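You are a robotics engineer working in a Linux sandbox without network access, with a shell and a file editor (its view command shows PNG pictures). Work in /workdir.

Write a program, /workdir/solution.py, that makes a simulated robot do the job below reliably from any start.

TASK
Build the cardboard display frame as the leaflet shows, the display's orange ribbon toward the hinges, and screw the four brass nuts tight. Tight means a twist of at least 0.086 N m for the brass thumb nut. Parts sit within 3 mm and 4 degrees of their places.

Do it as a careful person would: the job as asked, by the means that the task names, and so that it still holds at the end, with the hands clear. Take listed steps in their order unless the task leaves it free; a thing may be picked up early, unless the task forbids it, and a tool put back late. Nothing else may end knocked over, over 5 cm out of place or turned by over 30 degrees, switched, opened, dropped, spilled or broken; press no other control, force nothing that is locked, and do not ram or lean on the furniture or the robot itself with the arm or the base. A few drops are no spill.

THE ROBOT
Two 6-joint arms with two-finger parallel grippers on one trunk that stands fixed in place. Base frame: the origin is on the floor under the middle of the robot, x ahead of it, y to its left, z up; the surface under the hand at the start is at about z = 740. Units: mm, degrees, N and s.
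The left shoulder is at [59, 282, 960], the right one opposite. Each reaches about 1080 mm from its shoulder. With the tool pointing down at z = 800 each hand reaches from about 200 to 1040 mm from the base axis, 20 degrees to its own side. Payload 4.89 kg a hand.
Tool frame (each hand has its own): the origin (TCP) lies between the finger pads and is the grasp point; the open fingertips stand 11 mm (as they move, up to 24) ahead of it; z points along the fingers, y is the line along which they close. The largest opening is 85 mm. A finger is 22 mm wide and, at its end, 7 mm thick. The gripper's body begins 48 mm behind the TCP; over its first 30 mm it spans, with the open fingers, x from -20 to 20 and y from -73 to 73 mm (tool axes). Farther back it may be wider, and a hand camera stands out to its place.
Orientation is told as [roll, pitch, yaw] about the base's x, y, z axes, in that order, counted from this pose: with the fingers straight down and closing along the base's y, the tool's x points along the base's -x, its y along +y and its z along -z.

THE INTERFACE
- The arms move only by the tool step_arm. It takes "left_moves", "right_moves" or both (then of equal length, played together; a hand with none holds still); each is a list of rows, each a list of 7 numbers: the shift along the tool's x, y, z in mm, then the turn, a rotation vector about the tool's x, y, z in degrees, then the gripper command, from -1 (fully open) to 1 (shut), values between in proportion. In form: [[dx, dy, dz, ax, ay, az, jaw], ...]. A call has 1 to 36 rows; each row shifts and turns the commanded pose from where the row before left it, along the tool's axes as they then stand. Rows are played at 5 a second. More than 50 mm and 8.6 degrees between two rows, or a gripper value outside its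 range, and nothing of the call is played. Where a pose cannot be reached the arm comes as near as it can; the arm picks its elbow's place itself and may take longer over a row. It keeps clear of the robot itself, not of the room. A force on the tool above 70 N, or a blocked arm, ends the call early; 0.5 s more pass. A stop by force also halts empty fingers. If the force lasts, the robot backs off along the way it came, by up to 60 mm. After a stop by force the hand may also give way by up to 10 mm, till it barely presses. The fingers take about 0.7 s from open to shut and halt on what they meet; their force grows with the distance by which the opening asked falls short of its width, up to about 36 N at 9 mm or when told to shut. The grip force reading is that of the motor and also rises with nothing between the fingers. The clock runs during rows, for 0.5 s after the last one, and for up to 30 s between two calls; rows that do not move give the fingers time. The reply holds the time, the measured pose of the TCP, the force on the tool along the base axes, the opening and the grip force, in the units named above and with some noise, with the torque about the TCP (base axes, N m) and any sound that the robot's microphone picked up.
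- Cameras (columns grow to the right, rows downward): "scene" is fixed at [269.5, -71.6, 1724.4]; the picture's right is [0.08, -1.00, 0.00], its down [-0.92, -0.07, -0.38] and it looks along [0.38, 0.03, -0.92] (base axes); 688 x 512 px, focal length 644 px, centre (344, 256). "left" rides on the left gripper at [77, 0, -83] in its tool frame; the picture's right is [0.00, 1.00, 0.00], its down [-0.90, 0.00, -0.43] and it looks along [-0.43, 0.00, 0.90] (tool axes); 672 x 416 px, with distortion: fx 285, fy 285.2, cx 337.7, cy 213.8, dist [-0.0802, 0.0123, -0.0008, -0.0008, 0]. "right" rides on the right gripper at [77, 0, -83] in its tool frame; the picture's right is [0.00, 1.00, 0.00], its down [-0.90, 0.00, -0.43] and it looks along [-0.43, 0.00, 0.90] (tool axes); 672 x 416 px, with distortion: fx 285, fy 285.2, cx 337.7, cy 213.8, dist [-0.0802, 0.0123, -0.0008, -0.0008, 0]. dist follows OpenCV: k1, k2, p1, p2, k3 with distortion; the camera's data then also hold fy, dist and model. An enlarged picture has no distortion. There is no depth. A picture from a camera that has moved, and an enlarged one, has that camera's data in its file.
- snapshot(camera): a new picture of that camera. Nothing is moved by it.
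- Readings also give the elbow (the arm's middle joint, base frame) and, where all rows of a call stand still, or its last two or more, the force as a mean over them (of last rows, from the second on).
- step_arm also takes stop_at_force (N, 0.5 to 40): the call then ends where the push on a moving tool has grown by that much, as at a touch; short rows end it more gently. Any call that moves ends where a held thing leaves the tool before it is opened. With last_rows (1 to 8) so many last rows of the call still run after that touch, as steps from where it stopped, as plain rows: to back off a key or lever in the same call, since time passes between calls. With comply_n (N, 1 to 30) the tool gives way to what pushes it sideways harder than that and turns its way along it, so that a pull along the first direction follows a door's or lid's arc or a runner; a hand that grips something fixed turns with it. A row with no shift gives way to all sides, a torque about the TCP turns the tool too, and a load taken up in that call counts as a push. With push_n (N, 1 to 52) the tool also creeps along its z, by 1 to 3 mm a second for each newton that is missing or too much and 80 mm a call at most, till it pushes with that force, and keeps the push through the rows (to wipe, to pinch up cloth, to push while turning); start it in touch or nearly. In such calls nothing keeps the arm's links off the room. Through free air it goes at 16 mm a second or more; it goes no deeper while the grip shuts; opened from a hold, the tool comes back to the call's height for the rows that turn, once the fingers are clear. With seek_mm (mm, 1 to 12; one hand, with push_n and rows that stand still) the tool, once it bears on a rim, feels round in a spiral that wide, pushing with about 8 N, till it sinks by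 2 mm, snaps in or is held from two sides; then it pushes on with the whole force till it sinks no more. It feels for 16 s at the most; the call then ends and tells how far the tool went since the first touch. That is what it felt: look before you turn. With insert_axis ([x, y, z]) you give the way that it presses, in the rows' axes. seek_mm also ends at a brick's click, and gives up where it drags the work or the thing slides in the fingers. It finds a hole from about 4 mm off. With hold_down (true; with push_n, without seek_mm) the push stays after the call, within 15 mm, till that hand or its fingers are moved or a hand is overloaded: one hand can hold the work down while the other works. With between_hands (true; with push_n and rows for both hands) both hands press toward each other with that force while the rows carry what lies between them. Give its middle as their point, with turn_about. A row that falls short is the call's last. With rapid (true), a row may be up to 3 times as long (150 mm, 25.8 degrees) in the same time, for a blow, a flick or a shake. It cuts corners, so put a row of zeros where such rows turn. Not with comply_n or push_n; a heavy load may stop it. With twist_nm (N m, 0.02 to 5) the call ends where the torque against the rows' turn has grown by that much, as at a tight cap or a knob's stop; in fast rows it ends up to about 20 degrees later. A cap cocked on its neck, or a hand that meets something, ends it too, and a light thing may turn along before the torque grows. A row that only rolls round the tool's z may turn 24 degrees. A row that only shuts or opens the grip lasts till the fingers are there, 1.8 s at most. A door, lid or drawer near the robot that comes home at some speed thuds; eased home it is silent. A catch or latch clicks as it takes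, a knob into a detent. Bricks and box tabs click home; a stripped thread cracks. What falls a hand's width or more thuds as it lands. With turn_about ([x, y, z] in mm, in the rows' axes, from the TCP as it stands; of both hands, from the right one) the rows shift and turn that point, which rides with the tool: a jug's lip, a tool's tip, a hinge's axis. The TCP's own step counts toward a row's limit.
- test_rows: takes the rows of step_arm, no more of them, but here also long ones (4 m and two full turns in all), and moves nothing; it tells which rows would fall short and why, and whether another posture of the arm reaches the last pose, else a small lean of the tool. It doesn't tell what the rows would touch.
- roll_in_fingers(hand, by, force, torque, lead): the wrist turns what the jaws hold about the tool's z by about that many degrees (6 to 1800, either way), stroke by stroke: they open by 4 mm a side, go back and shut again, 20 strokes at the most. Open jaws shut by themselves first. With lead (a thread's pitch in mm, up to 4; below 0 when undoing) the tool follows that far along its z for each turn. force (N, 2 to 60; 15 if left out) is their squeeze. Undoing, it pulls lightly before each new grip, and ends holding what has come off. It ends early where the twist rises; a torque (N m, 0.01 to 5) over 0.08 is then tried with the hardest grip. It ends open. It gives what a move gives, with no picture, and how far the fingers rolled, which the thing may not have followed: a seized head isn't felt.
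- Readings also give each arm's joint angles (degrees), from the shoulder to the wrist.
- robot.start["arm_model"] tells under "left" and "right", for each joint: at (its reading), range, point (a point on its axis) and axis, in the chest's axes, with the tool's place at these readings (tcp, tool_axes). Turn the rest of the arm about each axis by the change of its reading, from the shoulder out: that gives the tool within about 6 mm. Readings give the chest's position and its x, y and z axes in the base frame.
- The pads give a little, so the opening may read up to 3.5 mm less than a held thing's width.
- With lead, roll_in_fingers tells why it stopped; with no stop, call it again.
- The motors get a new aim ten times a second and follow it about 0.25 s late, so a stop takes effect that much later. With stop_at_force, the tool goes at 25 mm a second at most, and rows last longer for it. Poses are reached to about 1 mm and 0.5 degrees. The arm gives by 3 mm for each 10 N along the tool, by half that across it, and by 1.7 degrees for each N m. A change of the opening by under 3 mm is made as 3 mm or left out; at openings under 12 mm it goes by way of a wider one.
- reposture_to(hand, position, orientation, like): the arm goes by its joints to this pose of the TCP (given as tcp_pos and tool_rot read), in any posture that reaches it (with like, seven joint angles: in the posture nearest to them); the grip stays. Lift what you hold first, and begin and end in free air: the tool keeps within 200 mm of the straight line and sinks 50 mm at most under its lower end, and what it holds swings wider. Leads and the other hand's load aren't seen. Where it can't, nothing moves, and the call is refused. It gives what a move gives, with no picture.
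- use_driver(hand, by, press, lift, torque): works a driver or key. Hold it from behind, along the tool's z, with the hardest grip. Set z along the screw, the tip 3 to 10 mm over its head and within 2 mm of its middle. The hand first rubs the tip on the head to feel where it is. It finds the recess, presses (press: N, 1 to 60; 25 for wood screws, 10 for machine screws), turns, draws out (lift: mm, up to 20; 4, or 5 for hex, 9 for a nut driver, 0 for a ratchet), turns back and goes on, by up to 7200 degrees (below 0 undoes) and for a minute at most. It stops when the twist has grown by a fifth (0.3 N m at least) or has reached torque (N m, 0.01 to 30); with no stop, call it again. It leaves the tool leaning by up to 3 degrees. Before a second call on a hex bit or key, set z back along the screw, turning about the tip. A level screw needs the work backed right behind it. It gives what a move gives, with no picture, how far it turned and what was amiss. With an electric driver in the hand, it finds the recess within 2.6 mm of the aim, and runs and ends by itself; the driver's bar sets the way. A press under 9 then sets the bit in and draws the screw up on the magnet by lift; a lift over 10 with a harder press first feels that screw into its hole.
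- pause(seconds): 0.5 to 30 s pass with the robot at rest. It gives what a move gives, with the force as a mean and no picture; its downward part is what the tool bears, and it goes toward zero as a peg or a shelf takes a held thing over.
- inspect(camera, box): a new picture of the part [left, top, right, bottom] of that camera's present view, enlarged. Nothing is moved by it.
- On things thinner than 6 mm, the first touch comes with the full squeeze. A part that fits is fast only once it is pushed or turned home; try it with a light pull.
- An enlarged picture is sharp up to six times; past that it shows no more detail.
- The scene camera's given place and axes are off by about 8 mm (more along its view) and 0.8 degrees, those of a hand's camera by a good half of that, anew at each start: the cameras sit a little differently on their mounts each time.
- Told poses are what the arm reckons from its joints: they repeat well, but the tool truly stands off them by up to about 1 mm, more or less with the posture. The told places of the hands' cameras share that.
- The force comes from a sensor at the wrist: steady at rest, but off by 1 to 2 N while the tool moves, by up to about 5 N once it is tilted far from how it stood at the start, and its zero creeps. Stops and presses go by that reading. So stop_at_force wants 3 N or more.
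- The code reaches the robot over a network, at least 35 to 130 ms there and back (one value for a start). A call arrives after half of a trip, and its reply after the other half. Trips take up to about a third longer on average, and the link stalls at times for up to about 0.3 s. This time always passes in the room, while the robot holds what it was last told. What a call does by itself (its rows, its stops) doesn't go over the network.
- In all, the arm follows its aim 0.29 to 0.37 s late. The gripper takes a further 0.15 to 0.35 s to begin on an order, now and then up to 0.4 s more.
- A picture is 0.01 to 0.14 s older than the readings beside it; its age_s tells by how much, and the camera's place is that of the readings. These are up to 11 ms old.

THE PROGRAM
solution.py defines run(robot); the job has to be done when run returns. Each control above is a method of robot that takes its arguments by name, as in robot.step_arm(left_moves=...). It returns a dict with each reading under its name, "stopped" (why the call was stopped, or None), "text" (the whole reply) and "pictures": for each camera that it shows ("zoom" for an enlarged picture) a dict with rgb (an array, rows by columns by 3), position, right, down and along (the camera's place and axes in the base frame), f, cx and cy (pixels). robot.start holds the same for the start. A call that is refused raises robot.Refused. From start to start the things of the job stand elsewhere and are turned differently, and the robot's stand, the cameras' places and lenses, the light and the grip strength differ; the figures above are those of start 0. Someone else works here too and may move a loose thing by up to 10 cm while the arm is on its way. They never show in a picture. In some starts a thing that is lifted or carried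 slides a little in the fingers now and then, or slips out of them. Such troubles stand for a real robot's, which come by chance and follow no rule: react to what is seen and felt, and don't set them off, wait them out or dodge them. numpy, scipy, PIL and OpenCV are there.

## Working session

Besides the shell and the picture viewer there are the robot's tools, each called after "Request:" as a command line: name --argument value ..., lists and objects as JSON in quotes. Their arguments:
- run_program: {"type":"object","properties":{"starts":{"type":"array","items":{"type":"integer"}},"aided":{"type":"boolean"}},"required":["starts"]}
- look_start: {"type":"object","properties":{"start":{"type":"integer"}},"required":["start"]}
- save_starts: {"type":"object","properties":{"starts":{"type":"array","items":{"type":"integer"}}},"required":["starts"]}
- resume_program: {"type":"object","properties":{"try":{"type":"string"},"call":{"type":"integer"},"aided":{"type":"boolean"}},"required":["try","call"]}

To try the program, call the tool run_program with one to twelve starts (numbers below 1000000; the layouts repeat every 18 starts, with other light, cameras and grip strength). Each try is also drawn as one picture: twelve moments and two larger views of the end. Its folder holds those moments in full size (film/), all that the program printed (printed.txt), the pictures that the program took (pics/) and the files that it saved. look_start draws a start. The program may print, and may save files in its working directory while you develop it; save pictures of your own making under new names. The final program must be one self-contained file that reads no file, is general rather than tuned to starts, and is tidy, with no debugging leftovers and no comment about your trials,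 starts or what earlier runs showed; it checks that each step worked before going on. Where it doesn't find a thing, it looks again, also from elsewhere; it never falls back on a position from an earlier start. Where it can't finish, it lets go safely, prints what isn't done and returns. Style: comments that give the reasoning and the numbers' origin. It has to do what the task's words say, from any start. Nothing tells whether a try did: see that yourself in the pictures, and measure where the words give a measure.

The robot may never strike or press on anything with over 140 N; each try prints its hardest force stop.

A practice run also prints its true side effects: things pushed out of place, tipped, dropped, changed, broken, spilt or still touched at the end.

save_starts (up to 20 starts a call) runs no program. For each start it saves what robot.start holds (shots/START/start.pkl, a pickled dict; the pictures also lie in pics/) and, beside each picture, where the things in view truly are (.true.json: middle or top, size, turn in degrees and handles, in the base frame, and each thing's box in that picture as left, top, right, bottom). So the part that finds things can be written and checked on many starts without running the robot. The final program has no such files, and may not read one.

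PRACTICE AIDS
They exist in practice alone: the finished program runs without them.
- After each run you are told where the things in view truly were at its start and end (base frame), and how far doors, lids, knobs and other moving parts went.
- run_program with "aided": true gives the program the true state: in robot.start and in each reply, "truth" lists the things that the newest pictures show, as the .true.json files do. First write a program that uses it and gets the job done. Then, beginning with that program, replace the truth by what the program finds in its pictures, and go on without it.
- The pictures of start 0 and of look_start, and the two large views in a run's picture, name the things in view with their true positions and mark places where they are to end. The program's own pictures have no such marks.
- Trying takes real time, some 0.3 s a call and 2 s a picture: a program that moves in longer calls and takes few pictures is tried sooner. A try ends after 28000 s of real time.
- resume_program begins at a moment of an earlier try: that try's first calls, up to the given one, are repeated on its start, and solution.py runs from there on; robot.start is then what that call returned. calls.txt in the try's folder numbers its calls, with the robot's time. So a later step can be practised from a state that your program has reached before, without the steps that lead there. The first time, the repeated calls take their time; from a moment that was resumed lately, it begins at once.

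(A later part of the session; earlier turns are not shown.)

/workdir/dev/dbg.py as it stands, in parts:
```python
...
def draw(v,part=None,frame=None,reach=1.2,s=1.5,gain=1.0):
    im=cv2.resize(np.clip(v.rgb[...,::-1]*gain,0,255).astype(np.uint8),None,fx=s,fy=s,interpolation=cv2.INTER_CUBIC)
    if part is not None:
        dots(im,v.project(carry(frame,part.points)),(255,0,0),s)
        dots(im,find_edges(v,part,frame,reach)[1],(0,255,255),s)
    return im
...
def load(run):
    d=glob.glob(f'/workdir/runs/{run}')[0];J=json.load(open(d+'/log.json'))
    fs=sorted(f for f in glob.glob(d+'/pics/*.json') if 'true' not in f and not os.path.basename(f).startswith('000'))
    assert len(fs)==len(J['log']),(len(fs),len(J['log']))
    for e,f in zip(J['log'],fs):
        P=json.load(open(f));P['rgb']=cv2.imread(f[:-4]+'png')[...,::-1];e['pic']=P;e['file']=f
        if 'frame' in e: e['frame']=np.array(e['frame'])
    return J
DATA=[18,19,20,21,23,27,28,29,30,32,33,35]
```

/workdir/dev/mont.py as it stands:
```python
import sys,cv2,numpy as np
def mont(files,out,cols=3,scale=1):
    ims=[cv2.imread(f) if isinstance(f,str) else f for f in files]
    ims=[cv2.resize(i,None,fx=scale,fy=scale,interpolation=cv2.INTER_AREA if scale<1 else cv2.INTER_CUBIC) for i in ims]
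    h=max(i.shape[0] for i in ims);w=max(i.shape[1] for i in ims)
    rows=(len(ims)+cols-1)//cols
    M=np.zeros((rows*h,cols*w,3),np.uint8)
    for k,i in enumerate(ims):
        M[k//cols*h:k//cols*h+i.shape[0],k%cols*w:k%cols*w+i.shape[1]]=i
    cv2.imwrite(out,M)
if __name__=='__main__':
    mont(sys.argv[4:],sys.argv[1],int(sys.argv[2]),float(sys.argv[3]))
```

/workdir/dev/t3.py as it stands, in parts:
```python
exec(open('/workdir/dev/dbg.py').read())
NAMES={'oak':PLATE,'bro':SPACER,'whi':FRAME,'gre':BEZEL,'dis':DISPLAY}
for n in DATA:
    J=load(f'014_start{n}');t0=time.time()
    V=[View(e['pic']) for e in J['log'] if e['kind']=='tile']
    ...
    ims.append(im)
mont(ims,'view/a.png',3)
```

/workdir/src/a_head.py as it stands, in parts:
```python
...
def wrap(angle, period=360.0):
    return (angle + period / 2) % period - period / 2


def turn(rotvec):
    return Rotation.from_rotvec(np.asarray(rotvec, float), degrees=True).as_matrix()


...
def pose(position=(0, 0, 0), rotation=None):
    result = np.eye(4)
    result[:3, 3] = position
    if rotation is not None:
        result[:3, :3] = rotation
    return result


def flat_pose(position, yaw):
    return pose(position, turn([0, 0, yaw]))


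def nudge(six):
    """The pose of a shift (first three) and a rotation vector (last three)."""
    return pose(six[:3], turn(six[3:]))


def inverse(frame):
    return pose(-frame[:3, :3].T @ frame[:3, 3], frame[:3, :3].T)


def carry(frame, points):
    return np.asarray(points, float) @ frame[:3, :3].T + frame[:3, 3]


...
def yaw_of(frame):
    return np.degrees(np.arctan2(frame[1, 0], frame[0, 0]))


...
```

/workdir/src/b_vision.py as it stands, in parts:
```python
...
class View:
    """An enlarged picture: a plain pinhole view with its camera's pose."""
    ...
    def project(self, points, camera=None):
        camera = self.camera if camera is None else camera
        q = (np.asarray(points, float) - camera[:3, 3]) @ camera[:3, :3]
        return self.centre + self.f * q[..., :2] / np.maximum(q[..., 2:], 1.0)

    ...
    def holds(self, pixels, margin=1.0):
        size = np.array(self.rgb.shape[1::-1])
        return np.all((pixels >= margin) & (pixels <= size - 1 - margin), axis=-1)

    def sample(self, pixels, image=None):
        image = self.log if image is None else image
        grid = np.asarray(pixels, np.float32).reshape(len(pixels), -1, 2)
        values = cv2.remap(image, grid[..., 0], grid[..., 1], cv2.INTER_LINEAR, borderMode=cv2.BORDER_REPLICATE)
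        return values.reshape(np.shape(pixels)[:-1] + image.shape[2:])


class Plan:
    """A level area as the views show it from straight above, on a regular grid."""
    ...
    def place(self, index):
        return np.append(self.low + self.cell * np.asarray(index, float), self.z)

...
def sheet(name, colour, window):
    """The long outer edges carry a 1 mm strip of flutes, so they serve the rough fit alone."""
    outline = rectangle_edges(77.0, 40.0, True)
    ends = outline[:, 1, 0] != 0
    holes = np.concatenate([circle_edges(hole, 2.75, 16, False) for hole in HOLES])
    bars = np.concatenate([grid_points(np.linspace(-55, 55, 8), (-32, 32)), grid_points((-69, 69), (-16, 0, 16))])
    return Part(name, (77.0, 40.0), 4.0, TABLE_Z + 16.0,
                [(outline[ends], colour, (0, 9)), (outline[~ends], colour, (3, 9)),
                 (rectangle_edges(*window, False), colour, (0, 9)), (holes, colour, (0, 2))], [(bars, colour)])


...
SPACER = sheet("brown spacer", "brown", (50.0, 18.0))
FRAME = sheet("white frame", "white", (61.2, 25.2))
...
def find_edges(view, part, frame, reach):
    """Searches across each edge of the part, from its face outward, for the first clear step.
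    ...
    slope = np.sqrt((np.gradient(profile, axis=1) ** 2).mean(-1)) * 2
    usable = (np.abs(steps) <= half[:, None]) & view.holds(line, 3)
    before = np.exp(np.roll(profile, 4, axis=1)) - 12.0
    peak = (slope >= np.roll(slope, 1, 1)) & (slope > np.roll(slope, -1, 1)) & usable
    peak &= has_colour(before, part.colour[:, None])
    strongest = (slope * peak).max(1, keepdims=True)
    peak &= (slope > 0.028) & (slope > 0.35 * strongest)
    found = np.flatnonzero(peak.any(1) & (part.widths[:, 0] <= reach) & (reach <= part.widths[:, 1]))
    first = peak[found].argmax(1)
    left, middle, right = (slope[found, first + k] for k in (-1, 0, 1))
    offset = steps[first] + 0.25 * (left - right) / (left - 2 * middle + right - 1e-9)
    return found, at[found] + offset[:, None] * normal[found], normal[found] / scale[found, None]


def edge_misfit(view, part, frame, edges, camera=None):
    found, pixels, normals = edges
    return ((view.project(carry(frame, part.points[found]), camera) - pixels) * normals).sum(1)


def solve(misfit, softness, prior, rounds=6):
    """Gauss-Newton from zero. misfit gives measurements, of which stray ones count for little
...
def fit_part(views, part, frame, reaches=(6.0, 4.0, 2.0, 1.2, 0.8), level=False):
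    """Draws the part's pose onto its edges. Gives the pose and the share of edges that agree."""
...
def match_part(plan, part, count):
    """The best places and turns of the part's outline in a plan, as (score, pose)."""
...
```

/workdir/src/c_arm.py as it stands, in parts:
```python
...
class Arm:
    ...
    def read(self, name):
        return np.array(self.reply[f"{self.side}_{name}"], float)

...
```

View /workdir/start0/pics/000_scene.png

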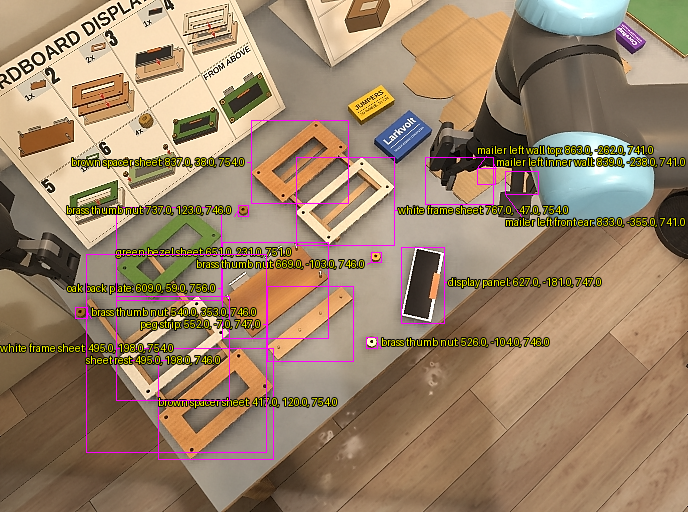

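```bash
cd /workdir; cat > dev/t4.py <<'EOF'
exec(open('/workdir/dev/dbg.py').read())
ims=[]
for n in DATA:
    J=load(f'014_start{n}')
    V=[View(e['pic']) for e in J['log'] if e['kind']=='tile']
    p=[t for t in J['truth'] if 'oak' in t['name']][0]
    P=flat_pose([*p['centre'][:2],748],p['yaw'])@pose([0,-8,0])
    x,y=np.meshgrid(np.arange(-330,330,1.05),np.arange(230,-200,-1.05))
    pts=carry(P,np.stack([x,y,0*x],-1));im=np.zeros(x.shape+(3,),np.float32);seen=np.zeros(x.shape,bool)
    for v in V:
        px=v.project(pts);ok=v.holds(px,3)&~seen
        im[ok]=v.sample(px,v.rgb)[ok];seen|=ok
    im=np.ascontiguousarray(im[...,::-1].clip(0,255).astype(np.uint8))
    cv2.putText(im,f'{n%18}',(5,25),0,1,(0,0,255),2)
    ims.append(im)
mont(ims,'view/a.png',3)
EOF
python dev/t4.py; python - <<'EOF'
import json
J=json.load(open('/workdir/runs/014_start20/log.json'))
for t in J['truth']: print({k:v for k,v in t.items() if k!='box'})
EOF
```

```text
{'name': 'oak back plate', 'centre': [665.0, -120.0, 756.0], 'size': [154.0, 96.0, 32.0], 'yaw': -43.0, 'tilt': 0, 'foot_top_z': [740.0, 772.0]}
{'name': 'brown spacer sheet', 'centre': [461.0, -44.0, 754.0], 'size': [154.0, 78.0, 4.0], 'yaw': -47.0, 'tilt': 0, 'foot_top_z': [752.0, 756.0]}
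{'name': 'brown spacer sheet', 'centre': [849.0, -206.0, 754.0], 'size': [154.0, 78.0, 4.0], 'yaw': -41.0, 'tilt': 0, 'foot_top_z': [752.0, 756.0]}
{'name': 'white frame sheet', 'centre': [778.0, -291.0, 754.0], 'size': [154.0, 78.0, 4.0], 'yaw': -42.0, 'tilt': 0, 'foot_top_z': [752.0, 756.0]}
{'name': 'white frame sheet', 'centre': [544.0, 28.0, 754.0], 'size': [154.0, 78.0, 4.0], 'yaw': -48.0, 'tilt': 0, 'foot_top_z': [752.0, 756.0]}
{'name': 'green bezel sheet', 'centre': [627.0, 101.0, 754.0], 'size': [154.0, 78.0, 4.0], 'yaw': -48.0, 'tilt': 0, 'foot_top_z': [752.0, 756.0]}
{'name': 'display panel', 'centre': [749.0, -6.0, 747.0], 'size': [120.0, 48.0, 14.0], 'yaw': -19.0, 'tilt': 0, 'foot_top_z': [740.0, 754.0]}
{'name': 'brass thumb nut', 'centre': [634.0, -223.0, 754.0], 'size': [16.0, 16.0, 12.0], 'yaw': 126.0, 'tilt': 0, 'foot_top_z': [748.0, 760.0]}
{'name': 'brass thumb nut', 'centre': [636.0, -323.0, 746.0], 'size': [16.0, 16.0, 12.0], 'yaw': -16.0, 'tilt': 0, 'foot_top_z': [740.0, 752.0]}
{'name': 'brass thumb nut', 'centre': [651.0, -287.0, 746.0], 'size': [16.0, 16.0, 12.0], 'yaw': -31.0, 'tilt': 0, 'foot_top_z': [740.0, 752.0]}
{'name': 'brass thumb nut', 'centre': [491.0, -187.0, 746.0], 'size': [16.0, 16.0, 12.0], 'yaw': -136.0, 'tilt': 0, 'foot_top_z': [740.0, 752.0]}
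{'name': 'door', 'centre': [475.0, 758.0, 999.0], 'handles': [[611.0, 509.0, 978.0]], 'moves': 'turns', 'axis': [0.0, 0.0, -1.0], 'pivot': [181.0, 1018.0, 1000.0], 'now': 0.0, 'shut_open': [0.0, 100.0]}
{'name': 'peg strip', 'centre': [575.0, -185.0, 747.0], 'size': [152.0, 28.0, 14.0], 'yaw': -40.0, 'tilt': 0, 'foot_top_z': [740.0, 754.0]}
```

View /workdir/view/a.png

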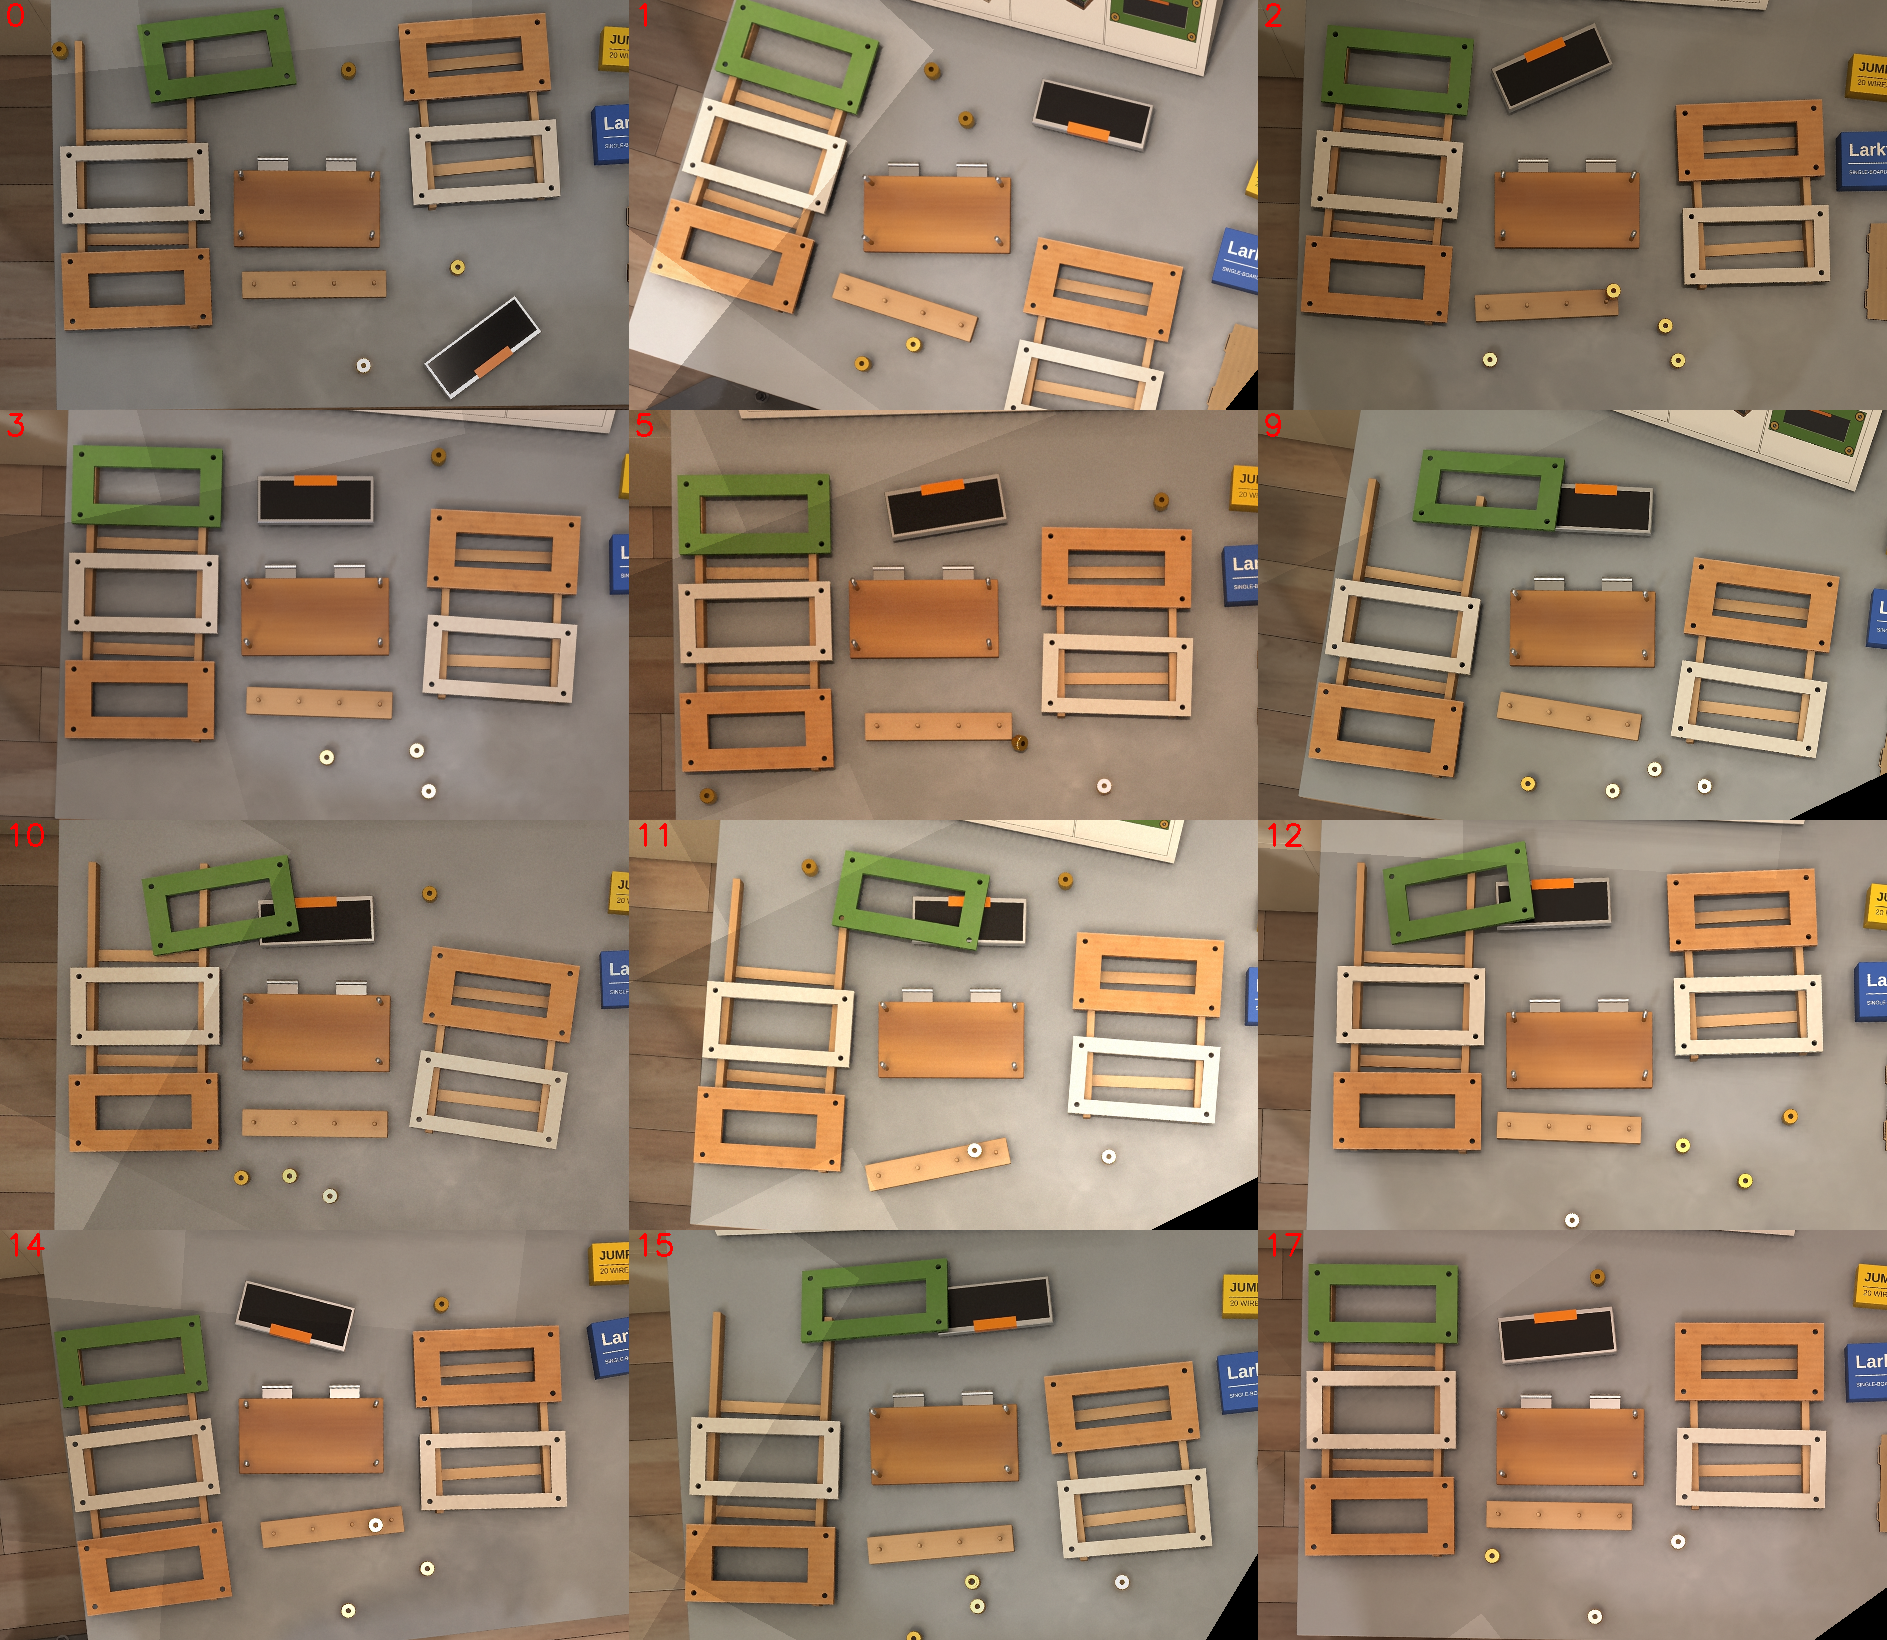

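```bash
cd /workdir; sed -i 's/(77.0, 40.0), 4.0, TABLE_Z + 16.0/(77.0, 40.0), 3.6, TABLE_Z + 15.6/' src/b_vision.py; cat > dev/t5.py <<'EOF'
exec(open('/workdir/dev/dbg.py').read())
CORR={}
for n in DATA:
    J=load(f'014_start{n}');t0=time.time()
    E=[e for e in J['log'] if e['kind']=='cal']
    part=SPACER if 'brown' in E[0]['part'] else FRAME
    frame=E[0]['frame'];truth=frame.copy()
    seen=[];qs=[]
    for e in E:
        v=View(e['pic'])
        plan=Plan([v],frame[:2,3]-130,frame[:2,3]+130,frame[2,3],1.5)
        sc,g=match_part(plan,part,1)[0]
        g[:3,:3]=turn([0,0,yaw_of(frame)+wrap(yaw_of(g)-yaw_of(frame),180)])
        f,q=fit_part([v],part,g);qs.append(round(q,2))
        seen.append((v,find_edges(v,part,f,1.2)))
    def mis(x,S=seen):
        return np.concatenate([edge_misfit(v,part,frame@nudge(x[6:]),e,v.told@nudge(x[:6])) for v,e in S])
    x=least_squares(mis,np.zeros(12),loss='soft_l1',f_scale=.2).x
    mount=np.array(J['mounts']['right'])
    print(n,E[0]['part'][:5],len(E),qs,'corr',x[:6].round(2),'sheet',x[6:].round(2),'mad %.3f'%np.median(np.abs(mis(x))))
    # per-view residual poses
    out=[]
    for v,e in seen:
        v.camera=v.told@nudge(x[:6]);F=frame@nudge(x[6:]);f,q=fit_part([v],part,F,(1.2,.8));d=inverse(F)@f
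        out.append('(%.1f %.1f %.1f)'%tuple(d[:3,3]))
    print('     ',' '.join(out),'%.1fs'%(time.time()-t0))
    CORR[n]=x[:6].tolist()
json.dump(CORR,open('dev/corr.json','w'))
EOF
python dev/t5.py
```

```text
18 brown 8 [np.float64(0.98), np.float64(0.72), np.float64(0.71), np.float64(0.78), np.float64(0.67), np.float64(0.76), np.float64(0.66), np.float64(0.97)] corr [ 2.31  0.61  3.13  0.24 -0.21 -0.36] sheet [-0.06 -1.45 -2.51 -0.06  0.13  0.31] mad 0.211
      (-0.1 0.1 0.3) (-0.3 -0.1 0.1) (-0.0 -0.1 -0.4) (0.1 0.1 -0.1) (0.2 -0.2 -0.5) (0.1 0.1 0.2) (0.0 0.2 0.2) (-0.0 -0.1 -0.2) 0.9s
19 brown 8 [np.float64(0.87), np.float64(0.66), np.float64(0.68), np.float64(0.74), np.float64(0.59), np.float64(0.71), np.float64(0.63), np.float64(0.87)] corr [-0.22  6.02  1.14 -0.36 -0.32  0.11] sheet [ 0.66  0.   -1.2  -0.06  0.11  0.58] mad 0.231
      (0.1 -0.2 0.0) (0.2 -0.2 -0.1) (-0.2 0.2 -0.5) (0.1 0.2 -0.1) (0.3 -0.2 -0.9) (0.2 -0.3 0.2) (-0.6 -0.1 0.4) (0.0 0.1 -0.3) 1.1s
20 white 8 [np.float64(0.96), np.float64(0.85), np.float64(0.65), np.float64(0.86), np.float64(0.68), np.float64(0.84), np.float64(0.73), np.float64(0.98)] corr [-4.94  2.11  7.99 -0.45 -0.33 -0.19] sheet [-1.5  -1.05 -1.21  0.05  0.03  0.19] mad 0.178
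      (0.0 0.0 0.1) (-0.1 0.1 0.3) (-0.0 0.0 0.5) (0.2 0.0 -0.1) (0.3 -0.4 -0.5) (0.1 -0.0 0.2) (0.2 -0.3 0.1) (0.0 0.1 -0.2) 1.1s
21 brown 8 [np.float64(1.0), np.float64(0.88), np.float64(0.83), np.float64(0.49), np.float64(0.31), np.float64(0.96), np.float64(0.9), np.float64(1.0)] corr [ -4.12   2.78 -10.15  -0.23   0.19  -0.15] sheet [-0.87 -0.23 -1.51  0.11 -0.01  0.65] mad 0.134
      (0.0 -0.0 0.0) (0.1 0.0 0.1) (0.1 -0.1 0.2) (-0.1 -0.1 0.2) (0.1 -0.2 -0.5) (0.0 -0.0 -0.2) (0.3 -0.1 -0.1) (-0.0 -0.2 0.0) 1.1s
23 brown 8 [np.float64(1.0), np.float64(0.79), np.float64(0.82), np.float64(0.82), np.float64(0.84), np.float64(0.9), np.float64(0.82), np.float64(0.98)] corr [-0.76 -1.34  6.29  0.16 -0.19 -0.48] sheet [-0.9   0.39 -0.84  0.    0.06  0.52] mad 0.157
      (0.1 -0.0 -0.1) (0.0 0.1 0.2) (-0.1 0.1 0.2) (-0.1 0.2 0.0) (0.2 -0.0 -0.4) (0.0 -0.0 0.1) (-0.0 0.1 -0.0) (0.0 -0.1 -0.3) 1.1s
27 brown 8 [np.float64(1.0), np.float64(1.0), np.float64(0.87), np.float64(0.8), np.float64(0.92), np.float64(0.99), np.float64(0.98), np.float64(1.0)] corr [ 2.    2.04  1.19 -0.1  -0.39 -0.17] sheet [-1.04  0.96 -1.4   0.18 -0.07  0.61] mad 0.122
      (-0.1 0.2 0.2) (-0.1 -0.1 0.0) (-0.1 -0.1 -0.2) (-0.1 -0.2 0.1) (0.1 -0.2 -0.4) (0.2 -0.2 -0.2) (0.3 0.2 -0.1) (0.0 0.1 -0.1) 1.0s
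28 brown 8 [np.float64(0.96), np.float64(0.79), np.float64(0.74), np.float64(0.87), np.float64(0.77), np.float64(0.85), np.float64(0.92), np.float64(0.98)] corr [-0.27 -0.58 -2.25 -0.55 -0.44  0.83] sheet [-1.25 -0.98 -1.51  0.04 -0.13  0.4 ] mad 0.175
      (0.2 -0.0 0.3) (0.1 0.1 0.1) (-0.1 0.1 0.4) (0.1 -0.1 0.2) (0.1 -0.3 -0.6) (0.1 -0.3 -0.7) (0.2 -0.1 0.1) (-0.1 -0.0 0.1) 0.9s
29 brown 8 [np.float64(0.98), np.float64(0.91), np.float64(0.84), np.float64(0.8), np.float64(0.86), np.float64(0.85), np.float64(0.82), np.float64(0.99)] corr [-1.88 -2.33 -1.45  0.23 -0.24 -0.  ] sheet [-0.51  1.18 -0.98  0.03  0.02 -0.04] mad 0.151
      (0.1 -0.0 0.2) (0.0 0.1 0.1) (-0.1 0.2 0.4) (0.2 -0.0 0.1) (-0.1 -0.1 0.1) (0.0 0.2 0.3) (0.2 -0.0 0.0) (-0.1 -0.0 -0.1) 0.8s
30 brown 8 [np.float64(0.93), np.float64(0.74), np.float64(0.64), np.float64(0.79), np.float64(0.64), np.float64(0.77), np.float64(0.71), np.float64(0.91)] corr [ 1.09 -1.1   3.05 -0.03 -0.45 -0.21] sheet [ 1.43 -0.65 -0.55  0.15 -0.07 -0.57] mad 0.280
      (0.3 0.3 0.4) (0.2 0.3 0.4) (-0.1 -0.1 0.2) (-0.0 0.1 0.0) (-0.1 -0.0 -0.5) (0.3 0.1 0.3) (0.3 0.1 -0.1) (-0.3 -0.4 0.2) 1.0s
32 brown 8 [np.float64(0.96), np.float64(0.76), np.float64(0.83), np.float64(0.86), np.float64(0.83), np.float64(0.95), np.float64(0.93), np.float64(1.0)] corr [-1.5   3.94 -0.9  -0.27 -0.46  0.16] sheet [-0.26  0.93 -1.44  0.19  0.11  0.23] mad 0.134
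      (0.1 -0.1 0.4) (0.1 0.2 0.4) (0.0 -0.0 0.1) (0.2 -0.1 0.2) (-0.0 -0.2 -0.1) (0.0 0.2 0.1) (0.1 -0.1 0.2) (-0.1 -0.1 0.1) 0.8s
33 brown 8 [np.float64(1.0), np.float64(1.0), np.float64(0.88), np.float64(0.79), np.float64(0.91), np.float64(0.97), np.float64(0.92), np.float64(1.0)] corr [-7.57 -0.45 -3.26  0.54 -0.16  0.13] sheet [-1.25 -0.42 -1.12  0.04  0.1  -0.19] mad 0.125
      (-0.1 -0.3 0.1) (0.1 -0.0 -0.0) (-0.1 0.1 -0.1) (-0.0 -0.1 0.1) (0.1 -0.1 -0.0) (-0.0 -0.0 0.0) (0.3 0.1 0.1) (-0.0 0.2 -0.0) 0.9s
35 brown 8 [np.float64(1.0), np.float64(0.87), np.float64(0.8), np.float64(0.82), np.float64(0.86), np.float64(0.91), np.float64(0.88), np.float64(0.99)] corr [-0.9  -2.12  8.9   0.1   0.43 -0.29] sheet [ 0.95  0.78 -1.64  0.05  0.01 -0.44] mad 0.141
      (-0.1 -0.0 0.1) (0.1 0.0 0.3) (-0.1 -0.1 -0.1) (-0.1 -0.0 0.1) (0.3 -0.0 -0.2) (0.1 -0.1 -0.2) (0.1 0.2 -0.1) (0.0 0.0 -0.0) 1.0s
```

```bash
cd /workdir; cat > dev/t6.py <<'EOF'
exec(open('/workdir/dev/dbg.py').read())
np.set_printoptions(suppress=True,linewidth=200)
for n in DATA:
    J=load(f'014_start{n}');t0=time.time()
    E=[e for e in J['log'] if e['kind']=='cal']
    part=SPACER if 'brown' in E[0]['part'] else FRAME
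    frame=E[0]['frame'];truth=frame.copy()
    seen=[];qs=[]
    for e in E:
        v=View(e['pic'])
        plan=Plan([v],frame[:2,3]-130,frame[:2,3]+130,frame[2,3],1.5)
        sc,g=match_part(plan,part,1)[0]
        g[:3,:3]=turn([0,0,yaw_of(frame)+wrap(yaw_of(g)-yaw_of(frame),180)])
        f,q=fit_part([v],part,g);qs.append(round(q,2))
        seen.append((v,find_edges(v,part,f,1.2)))
    P=part.points
    grp=np.where(part.widths[:,1]==2,3,np.where(np.abs(P[:,0])>76.9,0,np.where(part.inward[:,0]!=0,1,2)))
    f0=[v.f for v,e in seen]
    def mis(x,S=seen):
        out=[]
        for (v,e),f in zip(S,f0):
            v.f=f*(1+x[16]/100)
            out.append(edge_misfit(v,part,frame@nudge(x[6:12]),e,v.told@nudge(x[:6]))+x[12:16][grp[e[0]]])
        return np.concatenate(out)
    x=least_squares(mis,np.zeros(17),loss='cauchy',f_scale=.15).x
    r=mis(x);G=np.concatenate([grp[e[0]] for v,e in seen])
    print(n,E[0]['part'][:5],'corr',x[:6].round(2),'sheet',x[6:12].round(2),'bias',x[12:16].round(2),'f%%%.2f'%x[16],'mad',np.array([np.median(np.abs(r[G==k])) for k in range(4)]).round(2))
print([round(v.f) for v,e in seen],[v.rgb.shape for v,e in seen])
ims=[]
for v,e in seen[:4]:
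    v.camera=v.told@nudge(x[:6]);ims.append(draw(v,part,frame@nudge(x[6:12]),s=1.3))
mont(ims,'view/a.png',2)
EOF
python dev/t6.py
```

```text
18 brown corr [ 2.35  0.6   3.11  0.23 -0.22 -0.33] sheet [-0.07 -1.46 -2.46 -0.03  0.16  0.27] bias [0.1  0.25 0.26 0.24] f%0.02 mad [0.09 0.1  0.08 0.15]
19 brown corr [-0.14  6.33  0.86 -0.26 -0.34  0.09] sheet [ 0.67  0.03 -1.21 -0.16  0.11  0.57] bias [0.03 0.37 0.33 0.3 ] f%0.31 mad [0.09 0.15 0.15 0.18]
20 white corr [-4.91  2.25  8.   -0.42 -0.34 -0.18] sheet [-1.52 -1.02 -1.13  0.08  0.02  0.17] bias [0.11 0.19 0.19 0.23] f%0.05 mad [0.07 0.09 0.08 0.13]
21 brown corr [-4.28  2.7  -9.5  -0.25  0.22 -0.16] sheet [-0.84 -0.26 -1.46  0.13  0.03  0.66] bias [0.09 0.14 0.12 0.13] f%-0.36 mad [0.07 0.11 0.07 0.1 ]
23 brown corr [-0.73 -1.29  6.65  0.18 -0.19 -0.5 ] sheet [-0.89  0.37 -0.85 -0.04  0.07  0.51] bias [0.08 0.19 0.16 0.19] f%-0.20 mad [0.06 0.08 0.11 0.11]
27 brown corr [ 2.    2.04  1.37 -0.1  -0.39 -0.16] sheet [-1.05  0.95 -1.41  0.21 -0.05  0.61] bias [-0.02  0.15  0.1   0.06] f%-0.00 mad [0.08 0.14 0.09 0.13]
28 brown corr [-0.31 -0.6  -1.6  -0.56 -0.44  0.82] sheet [-1.25 -1.01 -1.4   0.14 -0.15  0.43] bias [0.09 0.22 0.18 0.2 ] f%-0.37 mad [0.09 0.13 0.07 0.14]
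29 brown corr [-1.95 -2.28 -1.    0.23 -0.23 -0.02] sheet [-0.49  1.16 -0.83  0.06  0.02 -0.02] bias [0.17 0.15 0.13 0.17] f%-0.36 mad [0.08 0.16 0.06 0.14]
30 brown corr [ 1.25 -1.29  3.35 -0.13 -0.49 -0.25] sheet [ 1.48 -0.68 -0.28  0.01  0.   -0.54] bias [0.27 0.31 0.26 0.28] f%-0.42 mad [0.14 0.13 0.11 0.18]
32 brown corr [-1.58  3.87 -0.99 -0.3  -0.44  0.14] sheet [-0.26  0.92 -1.41  0.23  0.11  0.25] bias [0.18 0.1  0.1  0.12] f%-0.08 mad [0.09 0.09 0.07 0.13]
33 brown corr [-7.62 -0.36 -3.02  0.57 -0.15  0.13] sheet [-1.24 -0.41 -1.09 -0.01  0.06 -0.17] bias [0.07 0.15 0.11 0.09] f%-0.15 mad [0.07 0.11 0.08 0.12]
35 brown corr [-0.9  -2.16  9.12  0.1   0.44 -0.3 ] sheet [ 0.97  0.76 -1.66  0.1   0.02 -0.43] bias [0.09 0.19 0.13 0.14] f%-0.11 mad [0.08 0.11 0.05 0.12]
[759, 465, 290, 452, 283, 453, 465, 613] [(416, 672, 3), (416, 672, 3), (416, 672, 3), (416, 672, 3), (416, 672, 3), (416, 672, 3), (416, 672, 3), (416, 672, 3)]
```

View /workdir/view/a.png

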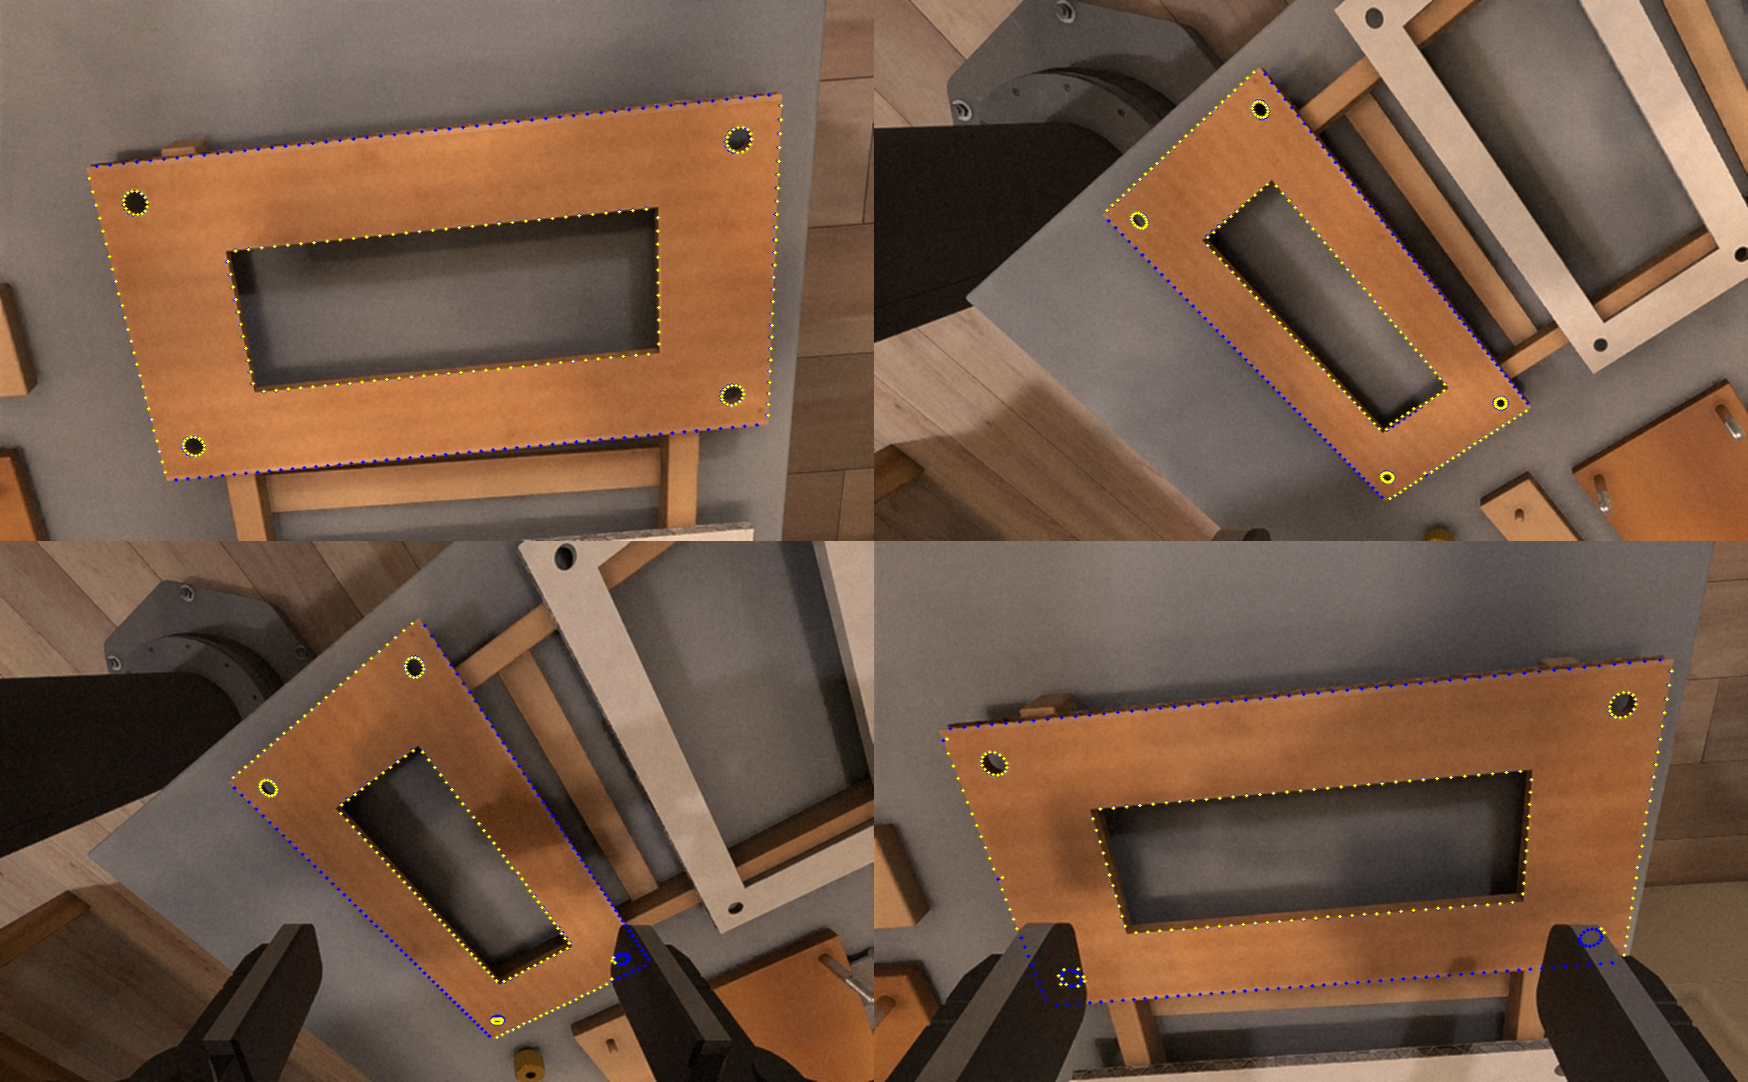

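```bash
cd /workdir; python - <<'EOF'
s=open('src/b_vision.py').read()
old=s[s.index("    first = peak[found].argmax(1)\n"):s.index("def edge_misfit")]
new='''    first = peak[found].argmax(1)
    # The log scale draws a blurred edge toward its dark side; plain brightness tells its place.
    plain = np.sqrt((np.gradient(np.exp(profile[found]), axis=1) ** 2).mean(-1))
    rows = np.arange(len(found))
    nearby = np.clip(first[:, None] + np.arange(-2, 3), 1, len(steps) - 2)
    first = nearby[rows, plain[rows[:, None], nearby].argmax(1)]
    left, middle, right = (plain[rows, first + k] for k in (-1, 0, 1))
    offset = steps[first] + np.clip(0.25 * (left - right) / np.minimum(left - 2 * middle + right, -1e-6), -0.3, 0.3)
    return found, at[found] + offset[:, None] * normal[found], normal[found] / scale[found, None]


'''
open('src/b_vision.py','w').write(s.replace(old,new))
EOF
python dev/t6.py
cat > dev/t7.py <<'EOF'
exec(open('/workdir/dev/dbg.py').read())
ims=[]
for n in DATA:
    J=load(f'014_start{n}')
    E=[e for e in J['log'] if e['kind']=='nut']
    T=[t for t in J['truth'] if 'nut' in t['name']]
    print(n,[(t['centre'],t['tilt']) for t in T],[(e['k'],e['side'][0]) for e in E])
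    for e in E[:12]:
        im=np.ascontiguousarray(e['pic']['rgb'][:,128:544,::-1]);im=cv2.resize(im,(156,156),interpolation=cv2.INTER_AREA)
        cv2.putText(im,f"{n} {e['k']}{e['side'][0]}",(2,12),0,.45,(0,0,255),1);ims.append(im)
    ims+= [np.zeros((156,156,3),np.uint8)]*(12-len(E[:12]))
mont(ims,'view/a.png',12)
EOF
python dev/t7.py
```

```text
18 brown corr [ 2.31  0.61  3.25  0.23 -0.21 -0.33] sheet [-0.09 -1.49 -2.42 -0.09  0.11  0.27] bias [0.04 0.14 0.13 0.08] f%-0.06 mad [0.07 0.07 0.06 0.1 ]
19 brown corr [-0.13  6.32  0.79 -0.26 -0.34  0.09] sheet [ 0.67 -0.01 -1.12 -0.19  0.08  0.58] bias [-0.01  0.21  0.17  0.12] f%0.31 mad [0.07 0.09 0.11 0.12]
20 white corr [-4.93  2.23  8.04 -0.43 -0.33 -0.19] sheet [-1.52 -1.02 -1.13  0.05 -0.02  0.16] bias [0.03 0.06 0.07 0.04] f%0.02 mad [0.06 0.08 0.06 0.08]
21 brown corr [-4.34  2.71 -9.48 -0.25  0.24 -0.16] sheet [-0.83 -0.27 -1.43  0.08  0.    0.68] bias [ 0.04  0.04  0.03 -0.04] f%-0.37 mad [0.06 0.07 0.07 0.08]
23 brown corr [-0.73 -1.24  6.65  0.19 -0.19 -0.48] sheet [-0.88  0.36 -0.78 -0.05  0.03  0.5 ] bias [0.04 0.08 0.07 0.02] f%-0.21 mad [0.06 0.05 0.09 0.07]
27 brown corr [ 2.    2.05  1.3  -0.1  -0.39 -0.16] sheet [-1.05  0.92 -1.35  0.18 -0.04  0.61] bias [-0.07  0.06  0.02 -0.07] f%0.01 mad [0.08 0.1  0.09 0.11]
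28 brown corr [-0.27 -0.6  -1.58 -0.56 -0.44  0.82] sheet [-1.25 -1.02 -1.33  0.12 -0.16  0.43] bias [0.03 0.1  0.08 0.04] f%-0.38 mad [0.07 0.09 0.05 0.08]
29 brown corr [-2.   -2.2  -0.82  0.25 -0.22 -0.02] sheet [-0.47  1.16 -0.8  -0.03  0.03 -0.02] bias [0.1  0.03 0.05 0.01] f%-0.41 mad [0.07 0.11 0.06 0.1 ]
30 brown corr [ 1.18 -1.26  3.68 -0.12 -0.47 -0.26] sheet [ 1.51 -0.71 -0.26  0.04  0.06 -0.54] bias [0.16 0.15 0.13 0.1 ] f%-0.53 mad [0.1  0.1  0.09 0.14]
32 brown corr [-1.57  3.92 -0.89 -0.29 -0.45  0.13] sheet [-0.25  0.91 -1.33  0.14  0.09  0.26] bias [ 0.11  0.01  0.03 -0.03] f%-0.09 mad [0.1  0.08 0.06 0.1 ]
33 brown corr [-7.62 -0.32 -3.06  0.58 -0.15  0.14] sheet [-1.24 -0.41 -1.01 -0.04  0.06 -0.17] bias [ 0.02  0.03  0.03 -0.05] f%-0.15 mad [0.06 0.07 0.08 0.07]
35 brown corr [-0.89 -2.15  9.14  0.1   0.43 -0.29] sheet [ 0.95  0.75 -1.63  0.05  0.   -0.44] bias [ 0.03  0.09  0.05 -0.  ] f%-0.11 mad [0.07 0.09 0.04 0.08]
[759, 465, 290, 452, 283, 453, 465, 613] [(416, 672, 3), (416, 672, 3), (416, 672, 3), (416, 672, 3), (416, 672, 3), (416, 672, 3), (416, 672, 3), (416, 672, 3)]
18 [([540.0, 353.0, 746.0], 0), ([526.0, -104.0, 746.0], 0), ([669.0, -103.0, 746.0], 0), ([737.0, 123.0, 746.0], 0)] [(1, 'r'), (1, 'r'), (1, 'r'), (2, 'r'), (2, 'r'), (2, 'r'), (0, 'l'), (0, 'l'), (0, 'l'), (3, 'l'), (3, 'l'), (3, 'l')]
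19 [([735.0, 103.0, 746.0], 0), ([578.0, -82.0, 746.0], 0), ([521.0, -76.0, 746.0], 0), ([726.0, 165.0, 746.0], 0)] [(1, 'r'), (1, 'r'), (1, 'r'), (2, 'r'), (2, 'r'), (2, 'r'), (0, 'l'), (0, 'l'), (0, 'l'), (3, 'l'), (3, 'l'), (3, 'l')]
20 [([634.0, -223.0, 754.0], 0), ([636.0, -323.0, 746.0], 0), ([651.0, -287.0, 746.0], 0), ([491.0, -187.0, 746.0], 0)] [(0, 'r'), (0, 'r'), (0, 'r'), (1, 'r'), (1, 'r'), (1, 'r'), (2, 'r'), (2, 'r'), (2, 'r'), (3, 'r'), (3, 'r'), (3, 'r')]
21 [([624.0, -90.0, 746.0], 0), ([921.0, 59.0, 746.0], 0), ([697.0, -148.0, 746.0], 0), ([678.0, -188.0, 746.0], 0)] [(0, 'r'), (0, 'r'), (0, 'r'), (2, 'r'), (2, 'r'), (2, 'r'), (3, 'r'), (3, 'r'), (3, 'r')]
23 [([369.0, 75.0, 746.0], 0), ([663.0, -208.0, 746.0], 0), ([633.0, -114.0, 748.0], 49), ([914.0, -43.0, 746.0], 0)] [(0, 'r'), (0, 'r'), (0, 'r'), (1, 'r'), (1, 'r'), (1, 'r'), (2, 'r'), (2, 'r'), (2, 'r'), (3, 'r'), (3, 'r'), (3, 'r')]
27 [([663.0, -36.0, 746.0], 0), ([695.0, -81.0, 746.0], 0), ([613.0, -28.0, 746.0], 0), ([545.0, 30.0, 746.0], 0)] [(0, 'r'), (0, 'r'), (0, 'r'), (1, 'r'), (1, 'r'), (1, 'r'), (2, 'r'), (2, 'r'), (2, 'r'), (3, 'r'), (3, 'r'), (3, 'r')]
28 [([910.0, 45.0, 746.0], 0), ([564.0, -30.0, 746.0], 0), ([617.0, -108.0, 746.0], 0), ([601.0, -64.0, 746.0], 0)] [(1, 'r'), (1, 'r'), (1, 'r'), (2, 'r'), (2, 'r'), (2, 'r'), (3, 'r'), (3, 'r'), (3, 'r')]
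29 [([645.0, 330.0, 746.0], 0), ([840.0, 143.0, 746.0], 0), ([582.0, -11.0, 754.0], 0), ([685.0, -107.0, 746.0], 0)] [(2, 'r'), (2, 'r'), (2, 'r'), (3, 'r'), (3, 'r'), (3, 'r'), (0, 'l'), (0, 'l'), (0, 'l'), (1, 'l'), (1, 'l'), (1, 'l')]
30 [([683.0, -210.0, 746.0], 0), ([764.0, -193.0, 746.0], 0), ([522.0, -117.0, 746.0], 0), ([661.0, -138.0, 746.0], 0)] [(0, 'r'), (0, 'r'), (0, 'r'), (1, 'r'), (1, 'r'), (1, 'r'), (2, 'r'), (2, 'r'), (2, 'r'), (3, 'r'), (3, 'r'), (3, 'r')]
32 [([616.0, -148.0, 754.0], 0), ([843.0, -58.0, 746.0], 0), ([527.0, -182.0, 746.0], 0), ([614.0, -220.0, 746.0], 0)] [(0, 'r'), (0, 'r'), (0, 'r'), (1, 'r'), (1, 'r'), (1, 'r'), (2, 'r'), (2, 'r'), (2, 'r'), (3, 'r'), (3, 'r'), (3, 'r')]
33 [([756.0, -205.0, 746.0], 0), ([568.0, -83.0, 746.0], 0), ([637.0, -110.0, 746.0], 0), ([652.0, -88.0, 746.0], 180)] [(0, 'r'), (0, 'r'), (0, 'r'), (1, 'r'), (1, 'r'), (1, 'r'), (2, 'r'), (2, 'r'), (2, 'r'), (3, 'r'), (3, 'r'), (3, 'r')]
35 [([823.0, 143.0, 746.0], 0), ([543.0, 10.0, 746.0], 0), ([576.0, -109.0, 746.0], 0), ([692.0, -113.0, 746.0], 0)] [(1, 'r'), (1, 'r'), (1, 'r'), (2, 'r'), (2, 'r'), (2, 'r'), (3, 'r'), (3, 'r'), (3, 'r'), (0, 'l'), (0, 'l'), (0, 'l')]
```

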